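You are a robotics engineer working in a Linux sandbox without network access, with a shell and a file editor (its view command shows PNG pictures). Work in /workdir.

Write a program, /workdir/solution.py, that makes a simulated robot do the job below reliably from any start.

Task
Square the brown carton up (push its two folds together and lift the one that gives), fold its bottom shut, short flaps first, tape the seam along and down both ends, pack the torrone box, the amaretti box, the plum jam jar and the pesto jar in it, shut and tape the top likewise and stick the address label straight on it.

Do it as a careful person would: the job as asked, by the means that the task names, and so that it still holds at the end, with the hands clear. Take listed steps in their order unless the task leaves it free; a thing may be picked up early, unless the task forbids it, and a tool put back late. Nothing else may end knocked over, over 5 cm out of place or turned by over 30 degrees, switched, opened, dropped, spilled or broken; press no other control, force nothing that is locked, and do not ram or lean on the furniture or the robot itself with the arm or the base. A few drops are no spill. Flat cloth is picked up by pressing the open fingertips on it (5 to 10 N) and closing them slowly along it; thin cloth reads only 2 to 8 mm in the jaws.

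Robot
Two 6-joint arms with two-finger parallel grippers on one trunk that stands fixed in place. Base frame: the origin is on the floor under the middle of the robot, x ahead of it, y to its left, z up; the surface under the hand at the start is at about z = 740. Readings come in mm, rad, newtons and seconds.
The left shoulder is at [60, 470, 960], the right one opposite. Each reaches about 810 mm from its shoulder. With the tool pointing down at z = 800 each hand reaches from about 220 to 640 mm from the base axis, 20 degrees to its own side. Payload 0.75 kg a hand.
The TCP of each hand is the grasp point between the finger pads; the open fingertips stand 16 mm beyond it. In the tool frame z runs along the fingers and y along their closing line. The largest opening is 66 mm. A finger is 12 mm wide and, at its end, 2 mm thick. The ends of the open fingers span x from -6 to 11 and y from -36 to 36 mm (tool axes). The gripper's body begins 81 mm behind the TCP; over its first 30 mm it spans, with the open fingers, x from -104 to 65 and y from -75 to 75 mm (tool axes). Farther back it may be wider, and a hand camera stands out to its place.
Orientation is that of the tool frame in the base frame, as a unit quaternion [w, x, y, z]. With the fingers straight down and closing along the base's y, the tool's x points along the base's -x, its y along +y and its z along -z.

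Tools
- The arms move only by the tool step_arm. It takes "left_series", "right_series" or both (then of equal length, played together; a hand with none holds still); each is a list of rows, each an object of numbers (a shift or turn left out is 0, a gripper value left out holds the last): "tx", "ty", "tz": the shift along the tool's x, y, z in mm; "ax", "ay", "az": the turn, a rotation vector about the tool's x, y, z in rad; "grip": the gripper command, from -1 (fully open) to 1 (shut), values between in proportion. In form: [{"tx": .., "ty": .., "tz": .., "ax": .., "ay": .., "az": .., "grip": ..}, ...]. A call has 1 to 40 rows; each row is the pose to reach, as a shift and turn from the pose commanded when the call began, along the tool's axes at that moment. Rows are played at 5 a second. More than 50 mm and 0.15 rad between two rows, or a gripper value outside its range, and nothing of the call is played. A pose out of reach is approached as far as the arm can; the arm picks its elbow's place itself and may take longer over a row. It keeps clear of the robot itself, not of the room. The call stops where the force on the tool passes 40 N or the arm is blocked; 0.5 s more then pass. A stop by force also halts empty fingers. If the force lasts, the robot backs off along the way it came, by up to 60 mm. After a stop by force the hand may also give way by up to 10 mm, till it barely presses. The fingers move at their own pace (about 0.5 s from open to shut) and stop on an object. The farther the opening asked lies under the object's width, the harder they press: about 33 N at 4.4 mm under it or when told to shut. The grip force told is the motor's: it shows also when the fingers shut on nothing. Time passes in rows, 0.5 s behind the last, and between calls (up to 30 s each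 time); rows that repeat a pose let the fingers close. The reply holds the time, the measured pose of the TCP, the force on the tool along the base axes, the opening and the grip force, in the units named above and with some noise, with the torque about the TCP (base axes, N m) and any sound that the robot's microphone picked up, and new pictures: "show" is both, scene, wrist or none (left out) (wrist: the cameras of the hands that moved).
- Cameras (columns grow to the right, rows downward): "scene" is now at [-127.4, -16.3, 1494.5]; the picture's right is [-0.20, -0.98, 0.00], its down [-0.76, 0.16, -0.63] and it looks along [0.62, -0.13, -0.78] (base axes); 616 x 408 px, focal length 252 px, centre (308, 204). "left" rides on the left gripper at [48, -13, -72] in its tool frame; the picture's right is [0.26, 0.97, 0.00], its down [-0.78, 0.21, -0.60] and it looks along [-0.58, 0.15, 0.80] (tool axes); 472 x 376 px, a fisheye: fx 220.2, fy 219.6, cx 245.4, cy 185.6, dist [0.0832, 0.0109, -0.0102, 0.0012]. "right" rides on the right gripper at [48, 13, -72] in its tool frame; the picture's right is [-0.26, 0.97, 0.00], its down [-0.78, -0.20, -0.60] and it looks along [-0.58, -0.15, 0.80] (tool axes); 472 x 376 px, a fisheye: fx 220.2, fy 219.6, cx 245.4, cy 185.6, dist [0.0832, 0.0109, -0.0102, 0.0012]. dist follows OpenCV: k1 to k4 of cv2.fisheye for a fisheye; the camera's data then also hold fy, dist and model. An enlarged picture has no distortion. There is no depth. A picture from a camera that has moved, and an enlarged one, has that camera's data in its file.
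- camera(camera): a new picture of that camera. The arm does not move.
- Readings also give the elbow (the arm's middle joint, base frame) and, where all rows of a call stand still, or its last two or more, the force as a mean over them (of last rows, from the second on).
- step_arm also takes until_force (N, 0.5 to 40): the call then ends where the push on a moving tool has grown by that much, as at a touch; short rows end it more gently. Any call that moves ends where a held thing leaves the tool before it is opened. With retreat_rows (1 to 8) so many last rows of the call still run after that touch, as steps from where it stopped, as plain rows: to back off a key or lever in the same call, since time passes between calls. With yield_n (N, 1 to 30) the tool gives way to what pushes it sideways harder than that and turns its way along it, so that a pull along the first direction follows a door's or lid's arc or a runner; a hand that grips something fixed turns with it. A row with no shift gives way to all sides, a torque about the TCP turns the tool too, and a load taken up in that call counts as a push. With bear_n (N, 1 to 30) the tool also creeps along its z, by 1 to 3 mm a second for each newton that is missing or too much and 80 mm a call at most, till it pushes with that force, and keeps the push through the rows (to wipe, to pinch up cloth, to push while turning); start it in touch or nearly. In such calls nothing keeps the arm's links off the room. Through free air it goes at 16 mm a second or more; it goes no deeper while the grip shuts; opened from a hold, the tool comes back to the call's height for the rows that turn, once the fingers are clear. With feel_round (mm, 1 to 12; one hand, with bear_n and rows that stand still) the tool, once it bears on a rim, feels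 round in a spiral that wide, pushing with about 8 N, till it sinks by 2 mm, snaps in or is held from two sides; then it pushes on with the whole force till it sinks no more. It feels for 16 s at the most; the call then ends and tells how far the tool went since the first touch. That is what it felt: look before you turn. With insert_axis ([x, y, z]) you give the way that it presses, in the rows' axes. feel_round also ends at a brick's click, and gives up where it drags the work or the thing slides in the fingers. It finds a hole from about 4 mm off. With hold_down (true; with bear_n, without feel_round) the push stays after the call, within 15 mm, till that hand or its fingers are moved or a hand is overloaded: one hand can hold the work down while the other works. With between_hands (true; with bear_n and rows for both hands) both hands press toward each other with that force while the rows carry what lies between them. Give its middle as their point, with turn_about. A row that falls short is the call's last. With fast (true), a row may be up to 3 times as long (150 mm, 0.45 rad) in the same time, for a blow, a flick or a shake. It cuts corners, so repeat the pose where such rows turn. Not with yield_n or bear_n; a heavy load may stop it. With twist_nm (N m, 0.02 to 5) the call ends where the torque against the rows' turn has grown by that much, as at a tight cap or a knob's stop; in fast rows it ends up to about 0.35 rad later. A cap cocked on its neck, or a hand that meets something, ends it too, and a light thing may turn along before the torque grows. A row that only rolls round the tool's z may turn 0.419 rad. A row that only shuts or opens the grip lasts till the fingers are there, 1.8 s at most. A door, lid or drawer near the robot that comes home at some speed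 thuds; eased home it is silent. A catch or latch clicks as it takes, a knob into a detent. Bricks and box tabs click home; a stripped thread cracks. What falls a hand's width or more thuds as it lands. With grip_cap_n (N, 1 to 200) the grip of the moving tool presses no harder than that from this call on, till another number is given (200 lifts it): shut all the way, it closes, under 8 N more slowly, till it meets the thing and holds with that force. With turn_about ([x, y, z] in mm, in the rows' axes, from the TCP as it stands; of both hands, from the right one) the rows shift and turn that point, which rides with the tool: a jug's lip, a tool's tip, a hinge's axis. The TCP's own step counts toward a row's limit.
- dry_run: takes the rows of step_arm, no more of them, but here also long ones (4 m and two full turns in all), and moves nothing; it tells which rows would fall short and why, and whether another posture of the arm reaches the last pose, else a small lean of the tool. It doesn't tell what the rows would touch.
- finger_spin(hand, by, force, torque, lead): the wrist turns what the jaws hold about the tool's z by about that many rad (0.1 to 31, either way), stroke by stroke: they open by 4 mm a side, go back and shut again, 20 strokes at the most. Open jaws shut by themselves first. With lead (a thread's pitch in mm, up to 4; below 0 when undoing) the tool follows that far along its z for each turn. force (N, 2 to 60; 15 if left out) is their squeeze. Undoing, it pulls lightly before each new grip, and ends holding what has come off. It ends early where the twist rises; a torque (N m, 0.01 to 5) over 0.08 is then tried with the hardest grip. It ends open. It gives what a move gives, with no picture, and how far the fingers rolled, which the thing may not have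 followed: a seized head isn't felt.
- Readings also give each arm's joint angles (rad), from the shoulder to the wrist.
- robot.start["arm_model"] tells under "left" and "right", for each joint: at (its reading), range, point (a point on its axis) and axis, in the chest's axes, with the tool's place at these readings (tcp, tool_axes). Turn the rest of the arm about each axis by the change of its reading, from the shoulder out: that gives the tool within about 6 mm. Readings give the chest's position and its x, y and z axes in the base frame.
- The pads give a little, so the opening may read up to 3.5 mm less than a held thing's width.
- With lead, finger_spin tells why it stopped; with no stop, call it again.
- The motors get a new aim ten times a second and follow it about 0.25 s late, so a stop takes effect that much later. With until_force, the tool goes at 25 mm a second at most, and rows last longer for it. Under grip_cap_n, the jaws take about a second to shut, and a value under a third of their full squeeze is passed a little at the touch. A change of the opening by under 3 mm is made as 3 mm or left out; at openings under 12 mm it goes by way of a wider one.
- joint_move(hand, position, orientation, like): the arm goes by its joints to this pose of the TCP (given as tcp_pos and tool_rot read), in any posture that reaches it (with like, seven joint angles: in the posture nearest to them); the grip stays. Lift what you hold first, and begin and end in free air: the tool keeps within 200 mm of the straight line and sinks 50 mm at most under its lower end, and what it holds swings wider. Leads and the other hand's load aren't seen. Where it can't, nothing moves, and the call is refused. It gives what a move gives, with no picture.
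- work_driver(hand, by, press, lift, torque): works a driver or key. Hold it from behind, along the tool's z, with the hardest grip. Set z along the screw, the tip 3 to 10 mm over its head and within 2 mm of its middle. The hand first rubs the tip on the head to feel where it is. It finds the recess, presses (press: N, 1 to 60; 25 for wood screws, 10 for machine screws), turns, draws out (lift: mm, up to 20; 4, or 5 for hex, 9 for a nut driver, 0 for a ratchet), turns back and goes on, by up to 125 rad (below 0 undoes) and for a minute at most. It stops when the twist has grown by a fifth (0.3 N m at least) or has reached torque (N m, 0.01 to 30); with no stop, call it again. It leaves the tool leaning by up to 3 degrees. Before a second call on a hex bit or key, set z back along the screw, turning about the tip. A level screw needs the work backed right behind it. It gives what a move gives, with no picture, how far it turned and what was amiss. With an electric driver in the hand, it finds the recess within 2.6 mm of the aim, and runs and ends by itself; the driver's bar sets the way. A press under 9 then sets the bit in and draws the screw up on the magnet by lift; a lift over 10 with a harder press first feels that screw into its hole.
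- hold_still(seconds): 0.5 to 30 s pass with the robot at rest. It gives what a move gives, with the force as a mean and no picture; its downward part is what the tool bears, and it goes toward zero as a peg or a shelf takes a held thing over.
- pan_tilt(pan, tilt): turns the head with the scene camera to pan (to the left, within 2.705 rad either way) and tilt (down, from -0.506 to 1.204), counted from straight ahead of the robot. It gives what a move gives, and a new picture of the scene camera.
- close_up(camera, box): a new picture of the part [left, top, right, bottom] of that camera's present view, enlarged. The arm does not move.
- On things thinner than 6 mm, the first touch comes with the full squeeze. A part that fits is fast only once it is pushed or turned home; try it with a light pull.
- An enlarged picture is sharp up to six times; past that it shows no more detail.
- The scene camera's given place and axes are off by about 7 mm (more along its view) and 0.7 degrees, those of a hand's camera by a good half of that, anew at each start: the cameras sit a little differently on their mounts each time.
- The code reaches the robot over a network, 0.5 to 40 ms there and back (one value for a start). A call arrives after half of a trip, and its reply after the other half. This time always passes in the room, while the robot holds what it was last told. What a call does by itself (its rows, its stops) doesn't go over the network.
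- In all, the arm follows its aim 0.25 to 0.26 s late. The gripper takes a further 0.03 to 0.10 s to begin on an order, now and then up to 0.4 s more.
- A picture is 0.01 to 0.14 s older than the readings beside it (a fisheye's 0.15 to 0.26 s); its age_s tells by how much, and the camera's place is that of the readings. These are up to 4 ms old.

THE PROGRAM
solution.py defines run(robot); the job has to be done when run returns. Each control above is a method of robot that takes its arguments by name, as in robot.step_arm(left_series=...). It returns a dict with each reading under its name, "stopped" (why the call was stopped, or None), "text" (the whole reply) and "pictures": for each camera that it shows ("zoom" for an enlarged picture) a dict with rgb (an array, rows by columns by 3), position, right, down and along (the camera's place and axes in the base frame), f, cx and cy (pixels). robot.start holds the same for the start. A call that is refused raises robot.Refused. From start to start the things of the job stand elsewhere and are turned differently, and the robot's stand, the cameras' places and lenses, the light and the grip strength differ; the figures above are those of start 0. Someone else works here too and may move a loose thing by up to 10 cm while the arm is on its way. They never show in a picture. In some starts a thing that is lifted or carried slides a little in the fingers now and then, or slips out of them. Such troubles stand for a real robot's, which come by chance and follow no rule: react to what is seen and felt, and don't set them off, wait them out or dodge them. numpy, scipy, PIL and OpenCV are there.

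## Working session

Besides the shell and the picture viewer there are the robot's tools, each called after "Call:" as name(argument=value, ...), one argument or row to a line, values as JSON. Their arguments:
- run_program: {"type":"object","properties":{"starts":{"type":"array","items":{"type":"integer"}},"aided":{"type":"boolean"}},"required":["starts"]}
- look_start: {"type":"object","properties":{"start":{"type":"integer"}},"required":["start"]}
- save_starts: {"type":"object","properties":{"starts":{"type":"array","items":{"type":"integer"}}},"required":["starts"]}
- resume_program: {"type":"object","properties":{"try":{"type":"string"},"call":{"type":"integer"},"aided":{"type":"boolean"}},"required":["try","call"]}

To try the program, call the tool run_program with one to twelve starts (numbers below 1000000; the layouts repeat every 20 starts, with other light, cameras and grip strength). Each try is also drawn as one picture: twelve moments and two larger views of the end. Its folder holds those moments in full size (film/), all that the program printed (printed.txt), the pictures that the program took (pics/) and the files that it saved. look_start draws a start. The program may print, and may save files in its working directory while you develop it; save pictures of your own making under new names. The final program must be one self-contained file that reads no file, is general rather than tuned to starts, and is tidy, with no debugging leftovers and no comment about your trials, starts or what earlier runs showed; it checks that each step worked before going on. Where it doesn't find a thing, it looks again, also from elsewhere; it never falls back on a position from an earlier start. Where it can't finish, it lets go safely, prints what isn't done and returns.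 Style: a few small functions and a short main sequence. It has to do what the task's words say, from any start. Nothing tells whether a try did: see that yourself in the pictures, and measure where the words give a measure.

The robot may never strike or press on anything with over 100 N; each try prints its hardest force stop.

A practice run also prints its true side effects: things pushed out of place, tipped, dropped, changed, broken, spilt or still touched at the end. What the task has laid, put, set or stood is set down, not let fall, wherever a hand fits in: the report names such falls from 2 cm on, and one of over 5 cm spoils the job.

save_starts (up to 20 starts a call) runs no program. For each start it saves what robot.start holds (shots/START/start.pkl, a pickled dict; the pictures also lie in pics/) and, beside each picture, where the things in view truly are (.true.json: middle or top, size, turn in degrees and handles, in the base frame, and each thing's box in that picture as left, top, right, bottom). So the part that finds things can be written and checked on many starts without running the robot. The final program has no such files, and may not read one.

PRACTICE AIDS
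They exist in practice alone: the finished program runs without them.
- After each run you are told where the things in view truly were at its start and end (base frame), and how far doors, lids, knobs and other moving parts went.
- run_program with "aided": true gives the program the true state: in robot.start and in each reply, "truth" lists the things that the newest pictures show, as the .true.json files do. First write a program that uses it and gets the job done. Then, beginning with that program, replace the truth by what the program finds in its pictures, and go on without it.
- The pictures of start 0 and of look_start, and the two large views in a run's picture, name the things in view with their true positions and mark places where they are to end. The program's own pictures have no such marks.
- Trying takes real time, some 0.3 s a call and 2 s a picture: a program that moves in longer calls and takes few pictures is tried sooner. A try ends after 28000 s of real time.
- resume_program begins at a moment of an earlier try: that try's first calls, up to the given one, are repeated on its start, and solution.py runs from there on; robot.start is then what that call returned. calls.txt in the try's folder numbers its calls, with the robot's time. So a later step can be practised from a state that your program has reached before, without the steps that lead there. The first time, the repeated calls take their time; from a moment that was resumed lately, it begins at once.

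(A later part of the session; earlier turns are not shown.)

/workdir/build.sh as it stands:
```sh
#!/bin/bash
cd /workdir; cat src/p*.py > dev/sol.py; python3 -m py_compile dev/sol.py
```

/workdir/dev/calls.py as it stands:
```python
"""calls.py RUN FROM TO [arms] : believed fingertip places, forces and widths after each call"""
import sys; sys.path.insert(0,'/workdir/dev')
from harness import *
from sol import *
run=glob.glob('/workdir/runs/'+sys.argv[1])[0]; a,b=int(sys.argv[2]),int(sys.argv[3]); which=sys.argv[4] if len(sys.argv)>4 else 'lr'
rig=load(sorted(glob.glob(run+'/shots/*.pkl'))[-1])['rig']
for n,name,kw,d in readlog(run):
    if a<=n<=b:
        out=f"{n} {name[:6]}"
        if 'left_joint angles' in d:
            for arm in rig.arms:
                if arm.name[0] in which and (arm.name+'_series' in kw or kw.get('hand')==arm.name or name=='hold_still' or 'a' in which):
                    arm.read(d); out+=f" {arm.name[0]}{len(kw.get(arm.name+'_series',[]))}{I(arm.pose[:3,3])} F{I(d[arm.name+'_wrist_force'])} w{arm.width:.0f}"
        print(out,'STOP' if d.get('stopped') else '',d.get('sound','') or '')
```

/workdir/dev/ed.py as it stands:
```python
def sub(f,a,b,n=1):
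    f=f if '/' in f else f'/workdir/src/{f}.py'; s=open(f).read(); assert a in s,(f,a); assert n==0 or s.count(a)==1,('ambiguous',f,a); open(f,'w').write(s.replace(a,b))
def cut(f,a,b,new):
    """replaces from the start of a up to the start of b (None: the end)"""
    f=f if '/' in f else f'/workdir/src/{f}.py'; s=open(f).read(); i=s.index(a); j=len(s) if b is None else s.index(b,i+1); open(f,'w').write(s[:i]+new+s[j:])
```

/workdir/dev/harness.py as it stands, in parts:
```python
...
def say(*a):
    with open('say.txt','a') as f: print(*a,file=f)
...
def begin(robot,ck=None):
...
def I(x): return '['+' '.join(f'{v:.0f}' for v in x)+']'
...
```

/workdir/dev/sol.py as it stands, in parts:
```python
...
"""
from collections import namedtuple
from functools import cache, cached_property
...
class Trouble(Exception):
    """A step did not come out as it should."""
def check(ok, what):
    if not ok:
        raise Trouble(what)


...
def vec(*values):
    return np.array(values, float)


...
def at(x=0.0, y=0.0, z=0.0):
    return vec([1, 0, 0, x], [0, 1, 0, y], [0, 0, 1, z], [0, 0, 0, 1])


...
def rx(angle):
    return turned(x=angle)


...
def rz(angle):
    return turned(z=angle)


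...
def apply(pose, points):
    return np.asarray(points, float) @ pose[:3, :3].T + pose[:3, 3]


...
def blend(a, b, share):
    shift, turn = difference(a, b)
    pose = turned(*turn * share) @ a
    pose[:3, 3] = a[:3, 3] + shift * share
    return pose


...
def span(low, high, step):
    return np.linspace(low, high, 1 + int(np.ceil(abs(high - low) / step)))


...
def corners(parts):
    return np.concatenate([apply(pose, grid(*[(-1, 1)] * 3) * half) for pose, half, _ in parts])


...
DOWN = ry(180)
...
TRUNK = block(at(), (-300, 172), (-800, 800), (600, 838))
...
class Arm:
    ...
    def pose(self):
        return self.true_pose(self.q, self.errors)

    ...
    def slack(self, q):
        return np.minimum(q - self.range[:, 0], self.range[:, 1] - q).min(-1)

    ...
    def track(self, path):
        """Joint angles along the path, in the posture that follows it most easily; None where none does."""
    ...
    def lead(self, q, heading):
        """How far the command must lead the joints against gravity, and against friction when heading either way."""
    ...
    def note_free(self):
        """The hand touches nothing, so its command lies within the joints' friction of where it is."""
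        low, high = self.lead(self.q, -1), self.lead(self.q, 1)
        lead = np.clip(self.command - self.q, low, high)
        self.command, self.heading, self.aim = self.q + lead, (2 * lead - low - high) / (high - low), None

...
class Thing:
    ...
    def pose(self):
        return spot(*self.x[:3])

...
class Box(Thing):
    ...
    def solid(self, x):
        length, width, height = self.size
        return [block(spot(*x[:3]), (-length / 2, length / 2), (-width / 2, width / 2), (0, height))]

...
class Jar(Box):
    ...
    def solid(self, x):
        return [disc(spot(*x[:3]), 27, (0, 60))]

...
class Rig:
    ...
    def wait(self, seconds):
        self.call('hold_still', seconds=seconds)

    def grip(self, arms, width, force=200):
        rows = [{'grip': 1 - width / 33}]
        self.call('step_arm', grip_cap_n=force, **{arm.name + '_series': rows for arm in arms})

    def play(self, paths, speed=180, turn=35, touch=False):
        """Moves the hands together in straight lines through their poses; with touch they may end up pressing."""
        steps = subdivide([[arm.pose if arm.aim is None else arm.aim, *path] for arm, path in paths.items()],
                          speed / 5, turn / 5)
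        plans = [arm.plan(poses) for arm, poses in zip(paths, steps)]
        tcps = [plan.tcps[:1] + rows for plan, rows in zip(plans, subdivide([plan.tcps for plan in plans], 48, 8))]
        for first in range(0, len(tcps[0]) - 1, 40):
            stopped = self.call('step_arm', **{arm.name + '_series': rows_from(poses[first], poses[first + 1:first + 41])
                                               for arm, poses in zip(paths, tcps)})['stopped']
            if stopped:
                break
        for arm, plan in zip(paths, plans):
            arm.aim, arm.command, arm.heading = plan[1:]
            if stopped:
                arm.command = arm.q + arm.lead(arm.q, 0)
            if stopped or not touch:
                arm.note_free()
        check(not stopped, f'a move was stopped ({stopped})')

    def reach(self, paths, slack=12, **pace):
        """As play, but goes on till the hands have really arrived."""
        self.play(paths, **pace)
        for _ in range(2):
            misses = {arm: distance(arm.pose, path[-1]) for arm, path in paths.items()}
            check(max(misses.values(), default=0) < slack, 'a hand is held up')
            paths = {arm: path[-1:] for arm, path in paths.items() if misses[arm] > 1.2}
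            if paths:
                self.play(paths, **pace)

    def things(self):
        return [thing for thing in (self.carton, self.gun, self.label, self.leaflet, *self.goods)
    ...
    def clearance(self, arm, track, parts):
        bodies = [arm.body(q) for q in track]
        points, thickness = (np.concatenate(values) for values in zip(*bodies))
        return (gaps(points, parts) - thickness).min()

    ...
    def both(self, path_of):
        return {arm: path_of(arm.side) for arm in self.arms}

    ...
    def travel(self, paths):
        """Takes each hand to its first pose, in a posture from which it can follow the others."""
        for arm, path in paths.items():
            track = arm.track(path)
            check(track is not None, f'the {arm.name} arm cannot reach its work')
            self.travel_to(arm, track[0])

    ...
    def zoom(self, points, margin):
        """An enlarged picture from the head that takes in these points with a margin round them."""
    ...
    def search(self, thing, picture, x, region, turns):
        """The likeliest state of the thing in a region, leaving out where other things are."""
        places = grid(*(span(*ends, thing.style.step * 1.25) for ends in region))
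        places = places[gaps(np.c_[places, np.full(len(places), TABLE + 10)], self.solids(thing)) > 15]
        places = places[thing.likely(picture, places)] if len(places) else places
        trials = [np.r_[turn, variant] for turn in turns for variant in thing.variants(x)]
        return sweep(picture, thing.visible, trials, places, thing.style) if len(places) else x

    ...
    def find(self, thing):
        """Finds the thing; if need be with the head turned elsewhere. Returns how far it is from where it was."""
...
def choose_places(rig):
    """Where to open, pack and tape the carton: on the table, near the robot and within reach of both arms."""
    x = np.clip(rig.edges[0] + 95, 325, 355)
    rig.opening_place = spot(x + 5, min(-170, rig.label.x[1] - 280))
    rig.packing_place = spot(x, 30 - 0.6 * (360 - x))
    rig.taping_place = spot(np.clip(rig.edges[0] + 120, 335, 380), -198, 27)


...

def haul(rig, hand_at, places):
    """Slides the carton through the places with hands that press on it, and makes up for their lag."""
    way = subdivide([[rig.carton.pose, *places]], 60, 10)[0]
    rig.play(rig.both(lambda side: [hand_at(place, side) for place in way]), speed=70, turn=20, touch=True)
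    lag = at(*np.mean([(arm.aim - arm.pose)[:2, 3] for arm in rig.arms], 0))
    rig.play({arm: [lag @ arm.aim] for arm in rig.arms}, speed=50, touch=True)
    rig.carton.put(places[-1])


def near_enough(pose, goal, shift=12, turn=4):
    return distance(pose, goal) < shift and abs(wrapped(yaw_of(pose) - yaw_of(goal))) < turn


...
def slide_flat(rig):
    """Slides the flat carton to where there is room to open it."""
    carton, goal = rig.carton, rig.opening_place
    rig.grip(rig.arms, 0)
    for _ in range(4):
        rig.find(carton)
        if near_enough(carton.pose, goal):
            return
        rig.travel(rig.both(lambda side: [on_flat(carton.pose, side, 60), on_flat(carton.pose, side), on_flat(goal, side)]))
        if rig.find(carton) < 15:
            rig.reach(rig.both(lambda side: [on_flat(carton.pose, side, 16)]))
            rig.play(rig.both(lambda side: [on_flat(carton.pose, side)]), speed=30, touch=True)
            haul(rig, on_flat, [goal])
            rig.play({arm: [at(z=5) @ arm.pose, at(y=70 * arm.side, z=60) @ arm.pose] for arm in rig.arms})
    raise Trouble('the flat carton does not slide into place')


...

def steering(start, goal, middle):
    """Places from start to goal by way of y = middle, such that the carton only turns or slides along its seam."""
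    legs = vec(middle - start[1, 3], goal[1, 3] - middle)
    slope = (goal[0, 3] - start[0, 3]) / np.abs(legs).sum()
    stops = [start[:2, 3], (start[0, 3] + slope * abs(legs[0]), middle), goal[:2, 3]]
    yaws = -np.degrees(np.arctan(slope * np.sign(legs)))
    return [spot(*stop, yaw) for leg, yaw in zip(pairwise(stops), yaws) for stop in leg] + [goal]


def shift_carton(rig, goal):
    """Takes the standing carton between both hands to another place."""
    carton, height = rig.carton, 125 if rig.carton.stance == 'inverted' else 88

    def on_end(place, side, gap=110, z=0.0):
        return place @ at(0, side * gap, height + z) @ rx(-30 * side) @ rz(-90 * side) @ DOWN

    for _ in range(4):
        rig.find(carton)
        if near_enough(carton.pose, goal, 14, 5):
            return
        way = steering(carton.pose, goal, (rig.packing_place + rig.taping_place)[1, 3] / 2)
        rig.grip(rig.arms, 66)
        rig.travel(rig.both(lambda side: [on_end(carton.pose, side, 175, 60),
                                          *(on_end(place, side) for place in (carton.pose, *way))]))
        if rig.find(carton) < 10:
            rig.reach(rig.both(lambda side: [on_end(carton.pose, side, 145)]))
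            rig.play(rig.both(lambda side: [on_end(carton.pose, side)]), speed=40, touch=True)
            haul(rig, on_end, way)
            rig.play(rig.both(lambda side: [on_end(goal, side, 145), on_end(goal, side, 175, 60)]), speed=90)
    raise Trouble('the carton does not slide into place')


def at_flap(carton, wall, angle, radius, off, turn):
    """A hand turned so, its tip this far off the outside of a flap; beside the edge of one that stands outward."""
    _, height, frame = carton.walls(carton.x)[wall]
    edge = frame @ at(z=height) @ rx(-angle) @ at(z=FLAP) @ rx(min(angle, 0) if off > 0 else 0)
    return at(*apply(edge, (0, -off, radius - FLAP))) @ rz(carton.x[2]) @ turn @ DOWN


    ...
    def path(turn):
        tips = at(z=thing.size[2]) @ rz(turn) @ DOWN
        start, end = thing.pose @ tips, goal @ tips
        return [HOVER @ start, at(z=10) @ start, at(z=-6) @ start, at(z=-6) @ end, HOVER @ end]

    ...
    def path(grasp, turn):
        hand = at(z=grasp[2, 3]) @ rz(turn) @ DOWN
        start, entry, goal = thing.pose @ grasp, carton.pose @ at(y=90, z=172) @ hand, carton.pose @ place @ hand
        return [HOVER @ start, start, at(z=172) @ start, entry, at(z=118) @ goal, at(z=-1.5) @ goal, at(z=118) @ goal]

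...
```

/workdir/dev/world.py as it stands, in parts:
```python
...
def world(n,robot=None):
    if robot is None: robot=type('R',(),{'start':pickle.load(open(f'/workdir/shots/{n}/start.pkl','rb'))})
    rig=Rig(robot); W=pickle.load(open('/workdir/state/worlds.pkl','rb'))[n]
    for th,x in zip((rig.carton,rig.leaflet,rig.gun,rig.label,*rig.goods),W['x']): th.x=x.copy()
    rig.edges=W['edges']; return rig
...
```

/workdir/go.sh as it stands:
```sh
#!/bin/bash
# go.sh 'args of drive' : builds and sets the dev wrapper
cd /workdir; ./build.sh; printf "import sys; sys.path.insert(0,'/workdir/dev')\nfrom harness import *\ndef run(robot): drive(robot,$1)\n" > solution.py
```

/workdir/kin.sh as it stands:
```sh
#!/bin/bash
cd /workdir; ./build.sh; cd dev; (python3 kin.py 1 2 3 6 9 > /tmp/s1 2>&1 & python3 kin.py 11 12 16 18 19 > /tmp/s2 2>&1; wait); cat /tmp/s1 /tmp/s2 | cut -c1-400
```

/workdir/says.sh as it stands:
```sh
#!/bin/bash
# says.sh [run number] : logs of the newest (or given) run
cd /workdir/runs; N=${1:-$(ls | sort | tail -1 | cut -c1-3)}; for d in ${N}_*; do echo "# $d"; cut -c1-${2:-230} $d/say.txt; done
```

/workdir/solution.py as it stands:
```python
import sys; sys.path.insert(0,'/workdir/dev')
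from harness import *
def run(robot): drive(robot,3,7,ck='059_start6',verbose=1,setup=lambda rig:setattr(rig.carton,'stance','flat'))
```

```bash
cd /workdir; python3 - <<'EOF'
import sys; sys.path.insert(0,'/workdir/dev')
from ed import *
cut('p5',"            if stopped:\n                break","    def reach(",'''            if stopped:
                self.recover(stopped, paths)
                done = (first + int(re.search(r'\\d+', stopped)[0])) * len(steps[0]) // len(tcps[0])
                return self.play({arm: poses[done:] for arm, poses in zip(paths, steps)}, speed, turn, touch)
        for arm, plan in zip(paths, plans):
            arm.aim, arm.command, arm.heading = plan[1:]
            if not touch:
                arm.note_free()

    def recover(self, stopped, moving):
        """A stop resets both commands. Work can go on only if it took a mere touch for a hold that was lost."""
        pressing = {arm: [arm.aim] for arm in self.arms if arm not in moving and arm.aim is not None}
        for arm in self.arms:
            arm.command = arm.q + arm.lead(arm.q, 0)
            arm.note_free()
        check('held thing' in stopped and not any(arm.held for arm in self.arms if arm.name + ' hand' in stopped),
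              f'a move was stopped ({stopped})')
        if pressing:
            self.play(pressing, speed=40, touch=True)

''')
sub('p1','from collections import','import re\nfrom collections import')
EOF
./go.sh "3,7,ck='059_start6',verbose=1,setup=lambda rig:setattr(rig.carton,'stance','flat')"
```

```text
(no output)
```

Call:
resume_program(
  try="059_start6",
  call=228,
  aided=true,
)

```text
start 6: the program ran to its end; ended at 478 s after 141 calls; force stops 0; side effects: none; picture: runs/070_start6/film.png
truly, at the start (base frame, mm): brown carton middle [372.0, -134.0, 742.0], turned -99.0 degrees; torrone box middle [318.0, 86.0, 755.0], turned -98.0 degrees; brown carton inside top [323.0, -126.0, 823.0], turned -99.0 degrees; amaretti box middle [368.0, 254.0, 758.0], turned 61.0 degrees; plum jam jar middle [399.0, 83.0, 770.0], turned -1.0 degrees; pesto jar middle [232.0, 165.0, 770.0], turned -177.0 degrees; address label middle [506.0, 173.0, 815.0], turned -90.0 degrees; brown carton left wall middle [377.0, -99.0, 748.0], turned to 2.0 degrees (shut 90.0, open 0.0); brown carton left bottom flap middle [286.0, -85.0, 748.0], turned to 0.0 degrees (shut 90.0, open 0.0); brown carton front bottom flap middle [277.0, -119.0, 742.0], turned to 0.0 degrees (shut 90.0, open 0.0); brown carton left top flap middle [469.0, -113.0, 748.0], turned to 0.0 degrees (shut 90.0, open 0.0); label feeder middle [532.0, 173.0, 777.0], turned -90.0 degrees; brown carton front top flap middle [467.0, -148.0, 742.0], turned to 0.0 degrees (shut 90.0, open 0.0); brown carton back wall middle [348.0, -292.0, 751.0], turned to 178.0 degrees (shut 90.0, open 0.0); brown carton back bottom flap middle [253.0, -277.0, 751.0], turned to 0.0 degrees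 (shut 90.0, open 0.0); brown carton back top flap middle [443.0, -306.0, 751.0], turned to 0.0 degrees (shut 90.0, open 0.0)
truly, at the end (base frame, mm): brown carton middle [266.0, -233.0, 876.0], turned -61.0 degrees; torrone box middle [587.0, 442.0, 755.0], turned -180.0 degrees; brown carton inside top [337.0, -193.0, 926.0], turned -61.0 degrees; amaretti box middle [427.0, 442.0, 758.0], turned 3.0 degrees; plum jam jar middle [585.0, 352.0, 770.0], turned -1.0 degrees; pesto jar middle [302.0, 443.0, 770.0], turned -172.0 degrees; address label middle [506.0, 173.0, 815.0], turned -90.0 degrees; brown carton left wall middle [282.0, -94.0, 876.0], turned to 87.6 degrees (shut 90.0, open 0.0); brown carton right wall middle [396.0, -298.0, 876.0], turned to 87.6 degrees (shut 90.0, open 0.0); brown carton left bottom flap middle [300.0, -130.0, 925.0], turned to 94.8 degrees (shut 90.0, open 0.0); brown carton right bottom flap middle [378.0, -262.0, 925.0], turned to 94.2 degrees (shut 90.0, open 0.0); brown carton left top flap middle [282.0, -94.0, 784.0], turned to -0.0 degrees (shut 90.0, open 0.0); brown carton right top flap middle [396.0, -298.0, 784.0], turned to 0.0 degrees (shut 90.0, open 0.0); brown carton front bottom flap middle [294.0, -217.0, 957.0], turned to 53.0 degrees (shut 90.0, open 0.0); brown carton back bottom flap middle [383.0, -175.0, 957.0], turned to 53.1 degrees (shut 90.0, open 0.0); brown carton back wall middle [412.0, -159.0, 876.0], turned to 92.4 degrees (shut 90.0, open 0.0)
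truly, parts that move: brown carton left wall turns from 90 (shut) to 0 (open) degrees: 2 at the start, 2 to 135 on the way, 87.6 at the end; brown carton left bottom flap turns from 90 (shut) to 0 (open) degrees: 0 at the start, 0 to 155.8 on the way, 94.8 at the end; brown carton front bottom flap turns from 90 (shut) to 0 (open) degrees: 0 at the start, 0 to 90.5 on the way, 53 at the end; brown carton left top flap turns from 90 (shut) to 0 (open) degrees: 0 at the start, 0 to 0 on the way, -0 at the end; brown carton front top flap turns from 90 (shut) to 0 (open) degrees: 0 at the start, -0.6 to 1.1 on the way, 0.2 at the end; brown carton back wall turns from 90 (shut) to 0 (open) degrees: 178 at the start, 45 to 178 on the way, 92.4 at the end; brown carton back bottom flap turns from 90 (shut) to 0 (open) degrees: 0 at the start, 0 to 90.5 on the way, 53.1 at the end; brown carton back top flap turns from 90 (shut) to 0 (open) degrees: 0 at the start, 0 to 1.8 on the way, 0.4 at the end
```

```bash
cd /workdir; ./says.sh; cat mont.py | head -30
```

```text
# 070_start6
   253 head carton 0.78 [328 -166 -1 36 -0 -0 -0 -0] err[-2 1 0] k142 l38 r38
   258 head carton 0.78 [329 -166 -1 36 -0 -0 -0 -0] err[-1 1 0] k142 l38 r38
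  !! stopped 263 stopped in row 14 (right hand): the held thing left the tool; the comm
  !! stopped 268 stopped in row 11 (right hand): the held thing left the tool; the comm
   273 head carton 0.62 [325 -165 -1 92 -0 -0 -0 -0] err[-4 2 0] k88 l92 r92
== 3 call 274 t 306 real 104
   281 head carton 0.62 [324 -166 -1 92 -0 -0 -0 -0] err[-5 1 0] k88 l92 r92
   287 head carton 0.70 [338 10 1 90 -1 -1 0 -0] err[-4 2 0] k90 l90 r90
== 4 call 288 t 331 real 132
   295 head carton 0.71 [338 10 1 90 -1 -1 1 0] err[-4 3 0] k90 l90 r90
   302 head carton 0.68 [338 11 1 90 0 96 0 98] err[-4 2 0] k90 lB95 l90 rB94 r90
== 5 call 303 t 367 real 174
   307 head carton 0.74 [338 11 1 90 -0 97 0 98] err[-4 2 0] k90 lB95 l90 rB94 r90
   314 head carton 0.65 [340 17 -4 88 52 97 50 97] err[-5 -2 -0] kB53 k92 fB53 lB95 l88 rB94 r88
== 6 call 315 t 398 real 206
   316 head carton 0.65 [340 17 -4 88 52 97 50 96] err[-5 -2 -0] kB53 k92 fB53 lB95 l88 rB94 r88
   322 head carton 0.65 [340 17 -4 88 51 98 50 96] err[-5 -2 -0] kB53 k92 fB53 lB95 l88 rB94 r88
   330 head carton 0.58 [378 -172 30 87 52 97 50 95] err[-4 -1 0] kB53 k92 fB53 lB95 l88 rB94 r88
   334 head carton 0.62 [378 -172 30 87 51 97 50 95] err[-3 -1 0] kB53 k92 fB53 lB95 l88 rB94 r88
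   343 head carton 0.67 [299 -213 29 87 52 98 50 95] err[-4 -1 0] kB53 k92 fB53 lB95 l88 rB94 r88
   347 head carton 0.52 [300 -213 29 87 52 100 50 95] err[-4 -2 0] kB53 k92 fB53 lB95 l88 rB94 r88
   356 head carton 0.65 [299 -214 29 87 52 100 50 95] err[-3 -2 -0] kB53 k92 fB53 lB95 l88 rB94 r88
   360 head carton 0.53 [299 -214 29 88 53 101 50 95] err[-3 -2 0] kB53 k92 fB53 lB95 l88 rB94 r88
FAIL 7 Trouble('the carton does not slide into place') call 368 @tape_seam:1603 shift_carton:1257
import sys
from PIL import Image, ImageDraw
def montage(files,out,cols=3,scale=1.0,crop=None,labels=None):
    ims=[Image.open(f).convert('RGB') if isinstance(f,str) else f for f in files]
    if crop: ims=[i.crop(crop) for i in ims]
    ims=[i.resize((int(i.width*scale),int(i.height*scale)),Image.LANCZOS) for i in ims]
    w=max(i.width for i in ims);h=max(i.height for i in ims)
    rows=(len(ims)+cols-1)//cols
    M=Image.new('RGB',(w*cols,h*rows))
    d=ImageDraw.Draw(M)
    for k,i in enumerate(ims):
        M.paste(i,((k%cols)*w,(k//cols)*h))
        t=labels[k] if labels else (files[k].split('/')[-1][:-4] if isinstance(files[k],str) else str(k))
        d.rectangle([(k%cols)*w,(k//cols)*h,(k%cols)*w+6*len(t)+4,(k//cols)*h+12],fill=(0,0,0))
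        d.text(((k%cols)*w+2,(k//cols)*h),t,fill=(255,255,0))
    M.save(out)
if __name__=='__main__':
    import argparse
    a=argparse.ArgumentParser();a.add_argument('f',nargs='+');a.add_argument('-o',default='v/m.png');a.add_argument('-c',type=int,default=3);a.add_argument('-s',type=float,default=1.0);a.add_argument('--crop')
    a=a.parse_args()
    montage(a.f,a.o,a.c,a.s,tuple(map(int,a.crop.split(','))) if a.crop else None)
```

```bash
cd /workdir; python3 dev/calls.py 070_start6 322 358; python3 mont.py runs/070_start6/film/0[6-9]*.png runs/070_start6/film/1*.png -c 3 -s 0.6 -o v/a.png
```

```text
322 close_  
323 step_a l2[351 162 865] F[2 0 4] w66 r2[329 -128 864] F[-4 -4 2] w66  
324 step_a r1[330 -126 866] F[3 4 -2] w66  
325 step_a r1[328 -128 865] F[4 5 -2] w66  
326 step_a l5[355 141 858] F[-5 15 -0] w66 r5[337 -107 858] F[-5 -16 0] w66  
327 step_a l27[280 -95 856] F[-2 7 -2] w66 r27[394 -313 866] F[-2 -8 -0] w66  
328 step_a l1[278 -91 857] F[2 -6 -1] w66 r1[394 -307 866] F[7 -8 1] w66  
329 step_a l7[255 -43 924] F[3 -9 -1] w66 r7[415 -354 927] F[1 0 -4] w66  
330 close_  
331 step_a l1[255 -43 925] F[2 -8 -1] w66 r1[415 -354 927] F[1 1 -4] w66  
332 joint_ l0[293 -20 926] F[4 -9 -1] w66  
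333 joint_ r0[466 -323 926] F[-7 -2 -1] w66  
334 close_  
335 step_a l2[305 -46 866] F[-4 7 0] w66 r2[451 -297 865] F[0 0 4] w66  
336 step_a l1[306 -47 863] F[-5 6 1] w66  
337 step_a l1[307 -46 864] F[3 -6 -2] w66  
338 step_a l5[317 -70 854] F[-10 19 -0] w66 r5[443 -283 865] F[12 -6 -3] w66  
339 step_a l40[316 -79 856] F[5 1 -1] w65 r40[373 -321 862] F[-2 -10 -0] w66  
340 step_a l4[278 -95 856] F[-6 11 -2] w66 r4[395 -314 864] F[-2 -8 0] w66  
341 step_a l1[276 -90 857] F[0 -5 -2] w66 r1[394 -308 863] F[0 -10 1] w66  
342 step_a l7[256 -41 925] F[4 -8 -1] w66 r7[415 -352 925] F[1 0 -3] w66  
343 close_  
344 step_a l1[255 -41 925] F[3 -6 -2] w66 r1[415 -352 926] F[0 -1 -4] w66  
345 joint_ l0[212 -61 924] F[-1 8 -1] w66  
346 joint_ r0[385 -365 925] F[7 1 -2] w66  
347 close_  
348 step_a l2[230 -86 865] F[-2 8 1] w66 r2[370 -340 866] F[1 -0 3] w66  
349 step_a l1[229 -89 866] F[-1 4 2] w66  
350 step_a l1[229 -88 864] F[1 -7 -0] w66  
351 step_a l5[238 -110 854] F[-9 22 -0] w66 r5[362 -323 864] F[11 -9 -2] w66  
352 step_a l40[290 -89 857] F[2 -2 -2] w66 r40[383 -318 862] F[-2 -10 0] w66  
353 step_a l2[277 -95 858] F[-4 12 -2] w66 r2[394 -314 862] F[-3 -10 1] w66  
354 step_a l1[278 -89 858] F[1 -5 -2] w66 r1[396 -308 863] F[-1 -8 1] w66  
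355 step_a l7[255 -42 925] F[3 -8 -2] w66 r7[415 -353 925] F[0 2 -4] w66  
356 close_  
357 step_a l1[255 -42 924] F[3 -9 -1] w66 r1[415 -355 925] F[1 1 -4] w66  
358 joint_ l0[213 -62 925] F[-2 8 -0] w66  
```

View /workdir/v/a.png

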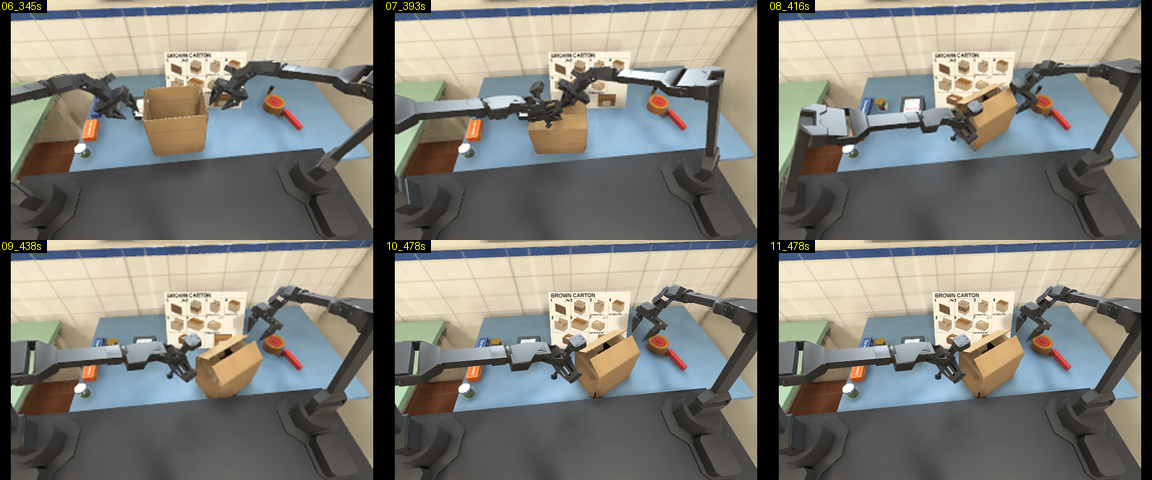

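```bash
cd /workdir; cat > solution.py <<'EOF'
import sys; sys.path.insert(0,'/workdir/dev')
from harness import *
from sol import *
def run(robot):
    rig=begin(robot,('070_start6','6')); carton=rig.carton
    def truth():
        rig.zoom(corners(carton.solid(carton.x)),60); T=rig.robot.T['C']; return vec(*T['centre'],T['yaw']+90)
    for k,(lean,roll,w,gap,h) in enumerate(((66,0,0,107,125),(66,0,0,100,125),(55,0,0,107,95),(55,0,0,100,125),(30,90,66,110,95),(30,90,66,110,160),(30,90,66,118,125),(40,0,0,107,125),(40,0,66,107,125),(30,90,0,110,125))):
        def on_end(side,gap,z,dx=0): return carton.pose @ at(dx, side * gap, z) @ rx(-lean * side) @ rz(-roll * side) @ DOWN @ at(y=0 if roll else side*w/2)
        try:
            rig.grip(rig.arms,w); rig.find(carton); x0=carton.x[0]; dx=-25 if x0>330 else 25
            rig.travel(rig.both(lambda s:[on_end(s,175,200),on_end(s,111,h)]))
            rig.reach(rig.both(lambda s:[on_end(s,145,h)])); a=truth()
            rig.play(rig.both(lambda s:[on_end(s,gap,h)]),speed=40,touch=True); b=truth(); p=[arm.pose[:3,3] for arm in rig.arms]
            rig.wait(3); c=truth()
            rig.play(rig.both(lambda s:[on_end(s,gap,h,dx)]),speed=40,touch=True); d=truth()
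            say(lean,roll,w,gap,h,'press',I(b-a),'wait',I(c-b),'move',dx,I(d-c),'tips',*[I(arm.pose[:3,3]-q) for arm,q in zip(rig.arms,p)],'off',*[I(arm.pose[:3,3]-arm.aim[:3,3]) for arm in rig.arms])
            rig.play(rig.both(lambda s:[on_end(s,150,h,dx),on_end(s,175,200)]))
        except Trouble as e: say(lean,e)
EOF
```

```text
(no output)
```

Call:
resume_program(
  try="070_start6",
  call=315,
  aided=true,
)

```text
start 6: the program ran to its end; ended at 541 s after 146 calls; force stops 0; side effects: none; picture: runs/071_start6/film.png
truly, at the start (base frame, mm): brown carton middle [372.0, -134.0, 742.0], turned -99.0 degrees; torrone box middle [318.0, 86.0, 755.0], turned -98.0 degrees; brown carton inside top [323.0, -126.0, 823.0], turned -99.0 degrees; amaretti box middle [368.0, 254.0, 758.0], turned 61.0 degrees; plum jam jar middle [399.0, 83.0, 770.0], turned -1.0 degrees; pesto jar middle [232.0, 165.0, 770.0], turned -177.0 degrees; address label middle [506.0, 173.0, 815.0], turned -90.0 degrees; brown carton left wall middle [377.0, -99.0, 748.0], turned to 2.0 degrees (shut 90.0, open 0.0); brown carton left bottom flap middle [286.0, -85.0, 748.0], turned to 0.0 degrees (shut 90.0, open 0.0); brown carton front bottom flap middle [277.0, -119.0, 742.0], turned to 0.0 degrees (shut 90.0, open 0.0); brown carton left top flap middle [469.0, -113.0, 748.0], turned to 0.0 degrees (shut 90.0, open 0.0); label feeder middle [532.0, 173.0, 777.0], turned -90.0 degrees; brown carton front top flap middle [467.0, -148.0, 742.0], turned to 0.0 degrees (shut 90.0, open 0.0); brown carton back wall middle [348.0, -292.0, 751.0], turned to 178.0 degrees (shut 90.0, open 0.0); brown carton back bottom flap middle [253.0, -277.0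, 751.0], turned to 0.0 degrees (shut 90.0, open 0.0); brown carton back top flap middle [443.0, -306.0, 751.0], turned to 0.0 degrees (shut 90.0, open 0.0)
truly, at the end (base frame, mm): brown carton middle [260.0, 12.0, 876.0], turned -67.0 degrees; torrone box middle [587.0, 442.0, 755.0], turned -180.0 degrees; amaretti box middle [427.0, 442.0, 758.0], turned 3.0 degrees; plum jam jar middle [585.0, 352.0, 770.0], turned -1.0 degrees; pesto jar middle [302.0, 443.0, 770.0], turned -172.0 degrees; address label middle [506.0, 173.0, 815.0], turned -90.0 degrees; brown carton right wall middle [382.0, -67.0, 876.0], turned to 87.6 degrees (shut 90.0, open 0.0); brown carton right bottom flap middle [367.0, -29.0, 925.0], turned to 94.0 degrees (shut 90.0, open 0.0); brown carton left wall middle [291.0, 148.0, 876.0], turned to 87.6 degrees (shut 90.0, open 0.0); brown carton left bottom flap middle [305.0, 110.0, 925.0], turned to 94.3 degrees (shut 90.0, open 0.0); brown carton front bottom flap middle [290.0, 25.0, 957.0], turned to 53.1 degrees (shut 90.0, open 0.0); brown carton right top flap middle [382.0, -67.0, 784.0], turned to -0.0 degrees (shut 90.0, open 0.0); brown carton back bottom flap middle [383.0, 57.0, 957.0], turned to 53.1 degrees (shut 90.0, open 0.0); brown carton left top flap middle [291.0, 148.0, 784.0], turned to 0.0 degrees (shut 90.0, open 0.0); brown carton back wall middle [413.0, 69.0, 876.0], turned to 92.4 degrees (shut 90.0, open 0.0); brown carton front top flap middle [259.0, 12.0, 780.0], turned to -1.0 degrees (shut 90.0, open 0.0)
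truly, parts that move: brown carton left wall turns from 90 (shut) to 0 (open) degrees: 2 at the start, 2 to 135 on the way, 87.6 at the end; brown carton left bottom flap turns from 90 (shut) to 0 (open) degrees: 0 at the start, 0 to 155.8 on the way, 94.3 at the end; brown carton front bottom flap turns from 90 (shut) to 0 (open) degrees: 0 at the start, 0 to 90.5 on the way, 53.1 at the end; brown carton left top flap turns from 90 (shut) to 0 (open) degrees: 0 at the start, 0 to 0 on the way, 0 at the end; brown carton front top flap turns from 90 (shut) to 0 (open) degrees: 0 at the start, -1.1 to 4.1 on the way, -1 at the end; brown carton back wall turns from 90 (shut) to 0 (open) degrees: 178 at the start, 45 to 178 on the way, 92.4 at the end; brown carton back bottom flap turns from 90 (shut) to 0 (open) degrees: 0 at the start, 0 to 90.5 on the way, 53.1 at the end; brown carton back top flap turns from 90 (shut) to 0 (open) degrees: 0 at the start, 0 to 11.2 on the way, 0.6 at the end
```

```bash
cd /workdir; ./says.sh
```

```text
# 071_start6
66 0 0 107 125 press [1 -1 0 2] wait [0 0 0 0] move -25 [0 1 0 0] tips [-19 3 2] [-23 3 1] off [15 14 -3] [10 -11 -5]
66 0 0 100 125 press [0 -2 0 2] wait [0 0 0 0] move -25 [0 1 0 0] tips [-18 2 1] [-20 2 2] off [22 21 -6] [19 -18 -7]
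55 0 0 107 95 press [4 -2 0 2] wait [2 0 0 1] move -25 [-24 -1 1 0] tips [-23 -0 0] [-21 -1 -0] off [7 13 -7] [12 -12 -6]
55 0 0 100 125 press [9 -3 0 2] wait [1 0 0 0] move 25 [25 -2 0 1] tips [24 0 -0] [28 -1 -0] off [11 19 -8] [20 -21 -6]
30 90 66 110 95 press [5 -3 0 1] wait [0 0 0 1] move -25 [-16 -5 0 1] tips [-24 -6 2] [-18 -5 2] off [7 11 -4] [16 -16 -4]
30 90 66 110 160 press [-1 -7 0 3] wait [0 0 0 0] move -25 [0 -2 0 0] tips [-25 -6 3] [-22 -6 1] off [5 11 -5] [16 -17 -4]
30 90 66 118 125 press [0 -5 0 2] wait [0 0 0 0] move -25 [0 -1 0 0] tips [-24 -7 1] [-23 -7 -1] off [3 4 -3] [6 -8 -2]
40 0 0 107 125 press [9 -4 0 1] wait [0 -1 0 0] move -25 [-22 -8 0 1] tips [-23 -8 -0] [-19 -7 0] off [4 9 -6] [20 -14 -1]
40 0 66 107 125 press [10 -4 0 0] wait [1 -1 0 1] move 25 [21 1 0 2] tips [17 1 -1] [26 3 -1] off [-2 5 -2] [16 -17 -2]
30 90 0 110 125 press [7 -10 0 3] wait [0 -1 0 0] move 25 [1 -2 0 1] tips [22 6 0] [25 6 1] off [-3 8 -7] [15 -16 -3]
```

```bash
cd /workdir; python3 - <<'EOF'
import sys; sys.path.insert(0,'/workdir/dev')
from ed import *
cut('p7','def haul(','def near_enough','''def haul(rig, hand_at, goal):
    """Slides the carton to the goal with hands that press on it."""
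    way = [blend(rig.carton.pose, goal, share) for share in span(0, 1, 0.25)]
    rig.play(rig.both(lambda side: [hand_at(place, side) for place in way]), speed=70, turn=20, touch=True)
    rig.carton.put(goal)


''')
sub('p7','''            haul(rig, on_flat, [goal])
''','''            haul(rig, on_flat, goal)
            lag = at(*np.mean([(arm.aim - arm.pose)[:2, 3] for arm in rig.arms], 0))
            rig.play({arm: [lag @ arm.aim] for arm in rig.arms}, speed=50, touch=True)
''')
cut('p7','def steering(','def at_flap','''def shift_carton(rig, goal):
    """Slides the standing carton to another place between the backs of two fingers."""
    carton, height = rig.carton, 125 if rig.carton.stance == 'inverted' else 88

    def on_end(place, side, gap=104, z=0.0):
        return place @ at(0, side * gap, height + z) @ rx(-36 * side) @ DOWN @ at(y=33 * side)

    for _ in range(4):
        rig.find(carton)
        if near_enough(carton.pose, goal, 14, 5):
            return
        rig.grip(rig.arms, 66)
        rig.travel(rig.both(lambda side: [on_end(carton.pose, side, 175, 60), on_end(carton.pose, side), on_end(goal, side)]))
        if rig.find(carton) < 15:
            rig.reach(rig.both(lambda side: [on_end(carton.pose, side, 145)]))
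            rig.play(rig.both(lambda side: [on_end(carton.pose, side)]), speed=40, touch=True)
            haul(rig, on_end, goal)
            rig.play(rig.both(lambda side: [on_end(goal, side, 145), on_end(goal, side, 175, 60)]), speed=90)
    raise Trouble('the carton does not slide into place')


''')
EOF
./kin.sh;  ./go.sh "7,9,ck='070_start6',verbose=2"
```

```text
1 sim 828s 336 calls cpu 9s [18 l:bend=5@1660]
2 sim 883s 375 calls cpu 12s [9 l:trunk=5@1289] [16 l:bend=8@1289] [18 l:bend=7@1660]
3 sim 869s 368 calls cpu 10s [9 l:trunk=5@1289] [16 l:bend=8@1289] [18 l:bend=7@1660]
6 sim 878s 372 calls cpu 11s [9 l:trunk=5@1289] [16 l:bend=8@1289] [18 l:bend=7@1660]
9 sim 875s 370 calls cpu 10s [9 l:trunk=5@1289] [16 l:bend=8@1289] [18 l:bend=7@1660]
11 sim 884s 375 calls cpu 11s [9 l:trunk=5@1289] [16 l:bend=8@1289] [18 l:bend=7@1660 l:trunk=0@1633]
12 sim 868s 368 calls cpu 10s [16 l:bend=8@1289] [18 l:bend=5@1660]
16 sim 870s 369 calls cpu 10s [9 l:trunk=5@1289] [16 l:bend=8@1289] [18 l:bend=7@1660]
18 sim 872s 368 calls cpu 11s [18 l:bend=5@1660]
19 sim 885s 375 calls cpu 10s [9 l:trunk=5@1289] [16 l:bend=8@1289] [18 l:bend=7@1660]
```

Call:
resume_program(
  try="070_start6",
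  call=315,
  aided=true,
)

```text
start 6: the program ran to its end; ended at 454 s after 49 calls; force stops 0; side effects: none; picture: runs/072_start6/film.png
truly, at the start (base frame, mm): brown carton middle [372.0, -134.0, 742.0], turned -99.0 degrees; torrone box middle [318.0, 86.0, 755.0], turned -98.0 degrees; brown carton inside top [323.0, -126.0, 823.0], turned -99.0 degrees; amaretti box middle [368.0, 254.0, 758.0], turned 61.0 degrees; plum jam jar middle [399.0, 83.0, 770.0], turned -1.0 degrees; pesto jar middle [232.0, 165.0, 770.0], turned -177.0 degrees; address label middle [506.0, 173.0, 815.0], turned -90.0 degrees; brown carton left wall middle [377.0, -99.0, 748.0], turned to 2.0 degrees (shut 90.0, open 0.0); brown carton left bottom flap middle [286.0, -85.0, 748.0], turned to 0.0 degrees (shut 90.0, open 0.0); brown carton front bottom flap middle [277.0, -119.0, 742.0], turned to 0.0 degrees (shut 90.0, open 0.0); brown carton left top flap middle [469.0, -113.0, 748.0], turned to 0.0 degrees (shut 90.0, open 0.0); label feeder middle [532.0, 173.0, 777.0], turned -90.0 degrees; brown carton front top flap middle [467.0, -148.0, 742.0], turned to 0.0 degrees (shut 90.0, open 0.0); brown carton back wall middle [348.0, -292.0, 751.0], turned to 178.0 degrees (shut 90.0, open 0.0); brown carton back bottom flap middle [253.0, -277.0, 751.0], turned to 0.0 degrees (shut 90.0, open 0.0); brown carton back top flap middle [443.0, -306.0, 751.0], turned to 0.0 degrees (shut 90.0, open 0.0)
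truly, at the end (base frame, mm): brown carton middle [337.0, -224.0, 876.0], turned -81.0 degrees; torrone box middle [587.0, 442.0, 755.0], turned -180.0 degrees; brown carton inside top [418.0, -212.0, 926.0], turned -81.0 degrees; amaretti box middle [427.0, 442.0, 758.0], turned 3.0 degrees; plum jam jar middle [585.0, 352.0, 770.0], turned -1.0 degrees; pesto jar middle [302.0, 443.0, 770.0], turned -172.0 degrees; address label middle [506.0, 173.0, 815.0], turned -90.0 degrees; brown carton right wall middle [436.0, -329.0, 876.0], turned to 88.3 degrees (shut 90.0, open 0.0); brown carton right bottom flap middle [431.0, -289.0, 926.0], turned to 93.4 degrees (shut 90.0, open 0.0); brown carton right top flap middle [436.0, -329.0, 784.0], turned to -0.1 degrees (shut 90.0, open 0.0); brown carton back bottom flap middle [467.0, -208.0, 957.0], turned to 52.8 degrees (shut 90.0, open 0.0); brown carton front bottom flap middle [369.0, -219.0, 957.0], turned to 52.8 degrees (shut 90.0, open 0.0); brown carton left wall middle [400.0, -98.0, 876.0], turned to 88.3 degrees (shut 90.0, open 0.0); brown carton back wall middle [499.0, -204.0, 876.0], turned to 91.7 degrees (shut 90.0, open 0.0); brown carton left bottom flap middle [405.0, -139.0, 925.0], turned to 94.1 degrees (shut 90.0, open 0.0); brown carton left top flap middle [400.0, -98.0, 784.0], turned to 0.1 degrees (shut 90.0, open 0.0)
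truly, parts that move: brown carton left wall turns from 90 (shut) to 0 (open) degrees: 2 at the start, 2 to 92.1 on the way, 88.3 at the end; brown carton left bottom flap turns from 90 (shut) to 0 (open) degrees: 0 at the start, 0 to 94.8 on the way, 94.1 at the end; brown carton front bottom flap turns from 90 (shut) to 0 (open) degrees: 0 at the start, 0 to 53.4 on the way, 52.8 at the end; brown carton left top flap turns from 90 (shut) to 0 (open) degrees: 0 at the start, 0 to 0.1 on the way, 0.1 at the end; brown carton front top flap turns from 90 (shut) to 0 (open) degrees: 0 at the start, 0 to 0.2 on the way, 0.2 at the end; brown carton back wall turns from 90 (shut) to 0 (open) degrees: 178 at the start, 87.9 to 178 on the way, 91.7 at the end; brown carton back bottom flap turns from 90 (shut) to 0 (open) degrees: 0 at the start, 0 to 53.4 on the way, 52.8 at the end; brown carton back top flap turns from 90 (shut) to 0 (open) degrees: 0 at the start, 0 to 0 on the way, 0 at the end
```

```bash
cd /workdir; ./says.sh
```

```text
# 072_start6
   316 head carton 0.65 [340 17 -4 88 52 98 50 96] err[-5 -2 -0] kB53 k92 fB53 lB95 l88 rB94 r88
   322 head carton 0.65 [340 17 -4 88 51 98 50 96] err[-5 -2 -0] kB53 k92 fB53 lB95 l88 rB94 r88
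   329 head carton 0.78 [285 -176 11 88 53 99 50 95] err[-4 -1 0] kB53 k92 fB53 lB95 l88 rB94 r88
   333 head carton 0.79 [285 -176 11 88 52 99 50 95] err[-4 -1 0] kB53 k92 fB53 lB95 l88 rB94 r88
   340 head carton MISS 0.34 [365 -228 35 88 52 99 50 95]  kB53 k91 fB53 lB94 l89 rB94 r89
   342 head carton 0.72 [400 -222 4 89 50 100 52 95] err[-5 -1 0] kB53 k91 fB53 lB94 l89 rB94 r89
   346 head carton 0.74 [399 -222 4 89 51 101 52 95] err[-5 -0 0] kB53 fB53 lB94 l89 rB94 r89
   353 head carton 0.82 [282 -178 9 88 52 102 50 95] err[-4 -2 0] kB53 k92 fB53 lB94 l88 rB93 r88
   357 head carton 0.82 [282 -178 9 88 52 101 50 95] err[-4 -2 0] kB53 k92 fB53 lB94 l88 rB93 r88
FAIL 7 Trouble('the carton does not slide into place') call 363 @tape_seam:1592 shift_carton:1246
```

```bash
cd /workdir; cat > /tmp/a.py <<'EOF'
import sys; sys.path.insert(0,'/workdir/dev')
from world import *
for n in (1,6):
  rig=world(n); choose_places(rig); print(n,rig.packing_place[:2,3],rig.taping_place[:2,3])
  for d in (1,-1):
    out=[]
    for lean in (40,47,55):
        r=[]
        for arm in rig.arms:
            s=arm.side; arm.width=66
            f=lambda p,g,z=0: p@at(83.5*s*d,118.5*s)@rz(-45*d)@at(0,s*(g-29.5),95+z)@rx(-lean*s)@rz(-90*s)@DOWN
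            a,b=rig.packing_place,rig.taping_place
            t=arm.track([f(a,60,60),f(a,45),f(a,0),f(b,0),f(b,45),f(b,60,60)])
            r.append('--' if t is None else f'bend{np.abs(t[:,4]).min():.2f}/slack{arm.slack(t).min():.2f}/trunk{rig.clearance(arm,t,[TRUNK]):.0f}/lab{rig.clearance(arm,t,rig.label.solid(rig.label.x)):.0f}')
        out.append(f'{lean}:'+','.join(r))
    print(' ',d,' '.join(out))
EOF
python3 /tmp/a.py
```

```text
1 [347.   22.2] [ 372. -198.]
  1 40:bend0.97/slack0.31/trunk166/lab62,bend0.09/slack0.60/trunk26/lab362 47:bend0.93/slack0.32/trunk168/lab52,bend0.30/slack0.54/trunk14/lab363 55:bend0.93/slack0.31/trunk167/lab42,bend0.49/slack0.48/trunk-0/lab363
  -1 40:bend0.21/slack0.24/trunk22/lab263,-- 47:bend0.32/slack0.25/trunk14/lab264,-- 55:bend0.47/slack0.25/trunk-0/lab264,--
6 [325.   9.] [ 335. -198.]
  1 40:bend0.88/slack0.40/trunk135/lab30,bend0.13/slack0.49/trunk16/lab297 47:bend0.85/slack0.41/trunk133/lab29,bend0.35/slack0.43/trunk13/lab297 55:bend0.85/slack0.36/trunk132/lab22,bend0.54/slack0.37/trunk-0/lab298
  -1 40:bend0.26/slack0.26/trunk0/lab171,bend1.32/slack0.11/trunk160/lab191 47:bend0.39/slack0.27/trunk-1/lab172,-- 55:bend0.54/slack0.26/trunk-1/lab172,--
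```

```bash
cd /workdir; python3 - <<'EOF'
import sys; sys.path.insert(0,'/workdir/dev')
from ed import *
cut('p7','def shift_carton(','def at_flap','''def shift_carton(rig, goal):
    """Slides the standing carton to another place, with open hands astride two opposite upright edges."""
    carton = rig.carton

    def astride(place, side, gap=-2, z=0):
        edge = apply(rz(carton.x[3]), (0, -WIDTH / 2 - CARD, 0)) + (0, LENGTH / 2 + CARD, 0)
        return place @ at(*side * edge) @ rz(-45) @ at(0, side * (gap - 29.5), 95 + z) @ rx(-47 * side) @ rz(-90 * side) @ DOWN

    for _ in range(4):
        rig.find(carton)
        if near_enough(carton.pose, goal, 14, 5):
            return
        rig.grip(rig.arms, 66)
        rig.travel(rig.both(lambda side: [astride(carton.pose, side, 50, 60), astride(carton.pose, side), astride(goal, side)]))
        if rig.find(carton) < 15:
            rig.reach(rig.both(lambda side: [astride(carton.pose, side, 25)]))
            rig.play(rig.both(lambda side: [astride(carton.pose, side)]), speed=40, touch=True)
            haul(rig, astride, goal)
            rig.play(rig.both(lambda side: [astride(goal, side, 25), astride(goal, side, 50, 60)]), speed=90)
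    raise Trouble('the carton does not slide into place')


''')
EOF
./kin.sh | cut -c1-200;  ./go.sh "7,9,ck='070_start6',verbose=2"
```

```text
1 sim 291s 127 calls cpu 4s FAIL 7 tape the bottom: the right arm has no free way @tape_seam:1594 take_gun:1553 take:1366 travel:864 travel_to:856
2 sim 336s 156 calls cpu 6s FAIL 7 tape the bottom: the right arm has no free way @tape_seam:1594 take_gun:1553 take:1366 travel:864 travel_to:856
3 sim 328s 151 calls cpu 4s FAIL 7 tape the bottom: the right arm has no free way @tape_seam:1594 take_gun:1553 take:1366 travel:864 travel_to:856
6 sim 322s 150 calls cpu 4s FAIL 7 tape the bottom: the right arm has no free way @tape_seam:1594 take_gun:1553 take:1366 travel:864 travel_to:856
9 sim 326s 151 calls cpu 4s FAIL 7 tape the bottom: the right arm has no free way @tape_seam:1594 take_gun:1553 take:1366 travel:864 travel_to:856
11 sim 328s 152 calls cpu 5s FAIL 7 tape the bottom: the right arm has no free way @tape_seam:1594 take_gun:1553 take:1366 travel:864 travel_to:856
12 sim 320s 149 calls cpu 4s FAIL 7 tape the bottom: the right arm has no free way @tape_seam:1594 take_gun:1553 take:1366 travel:864 travel_to:856
16 sim 320s 149 calls cpu 4s FAIL 7 tape the bottom: the right arm has no free way @tape_seam:1594 take_gun:1553 take:1366 travel:864 travel_to:856
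18 sim 325s 150 calls cpu 5s FAIL 7 tape the bottom: the right arm has no free way @tape_seam:1594 take_gun:1553 take:1366 travel:864 travel_to:856
19 sim 336s 156 calls cpu 4s FAIL 7 tape the bottom: the right arm has no free way @tape_seam:1594 take_gun:1553 take:1366 travel:864 travel_to:856
```

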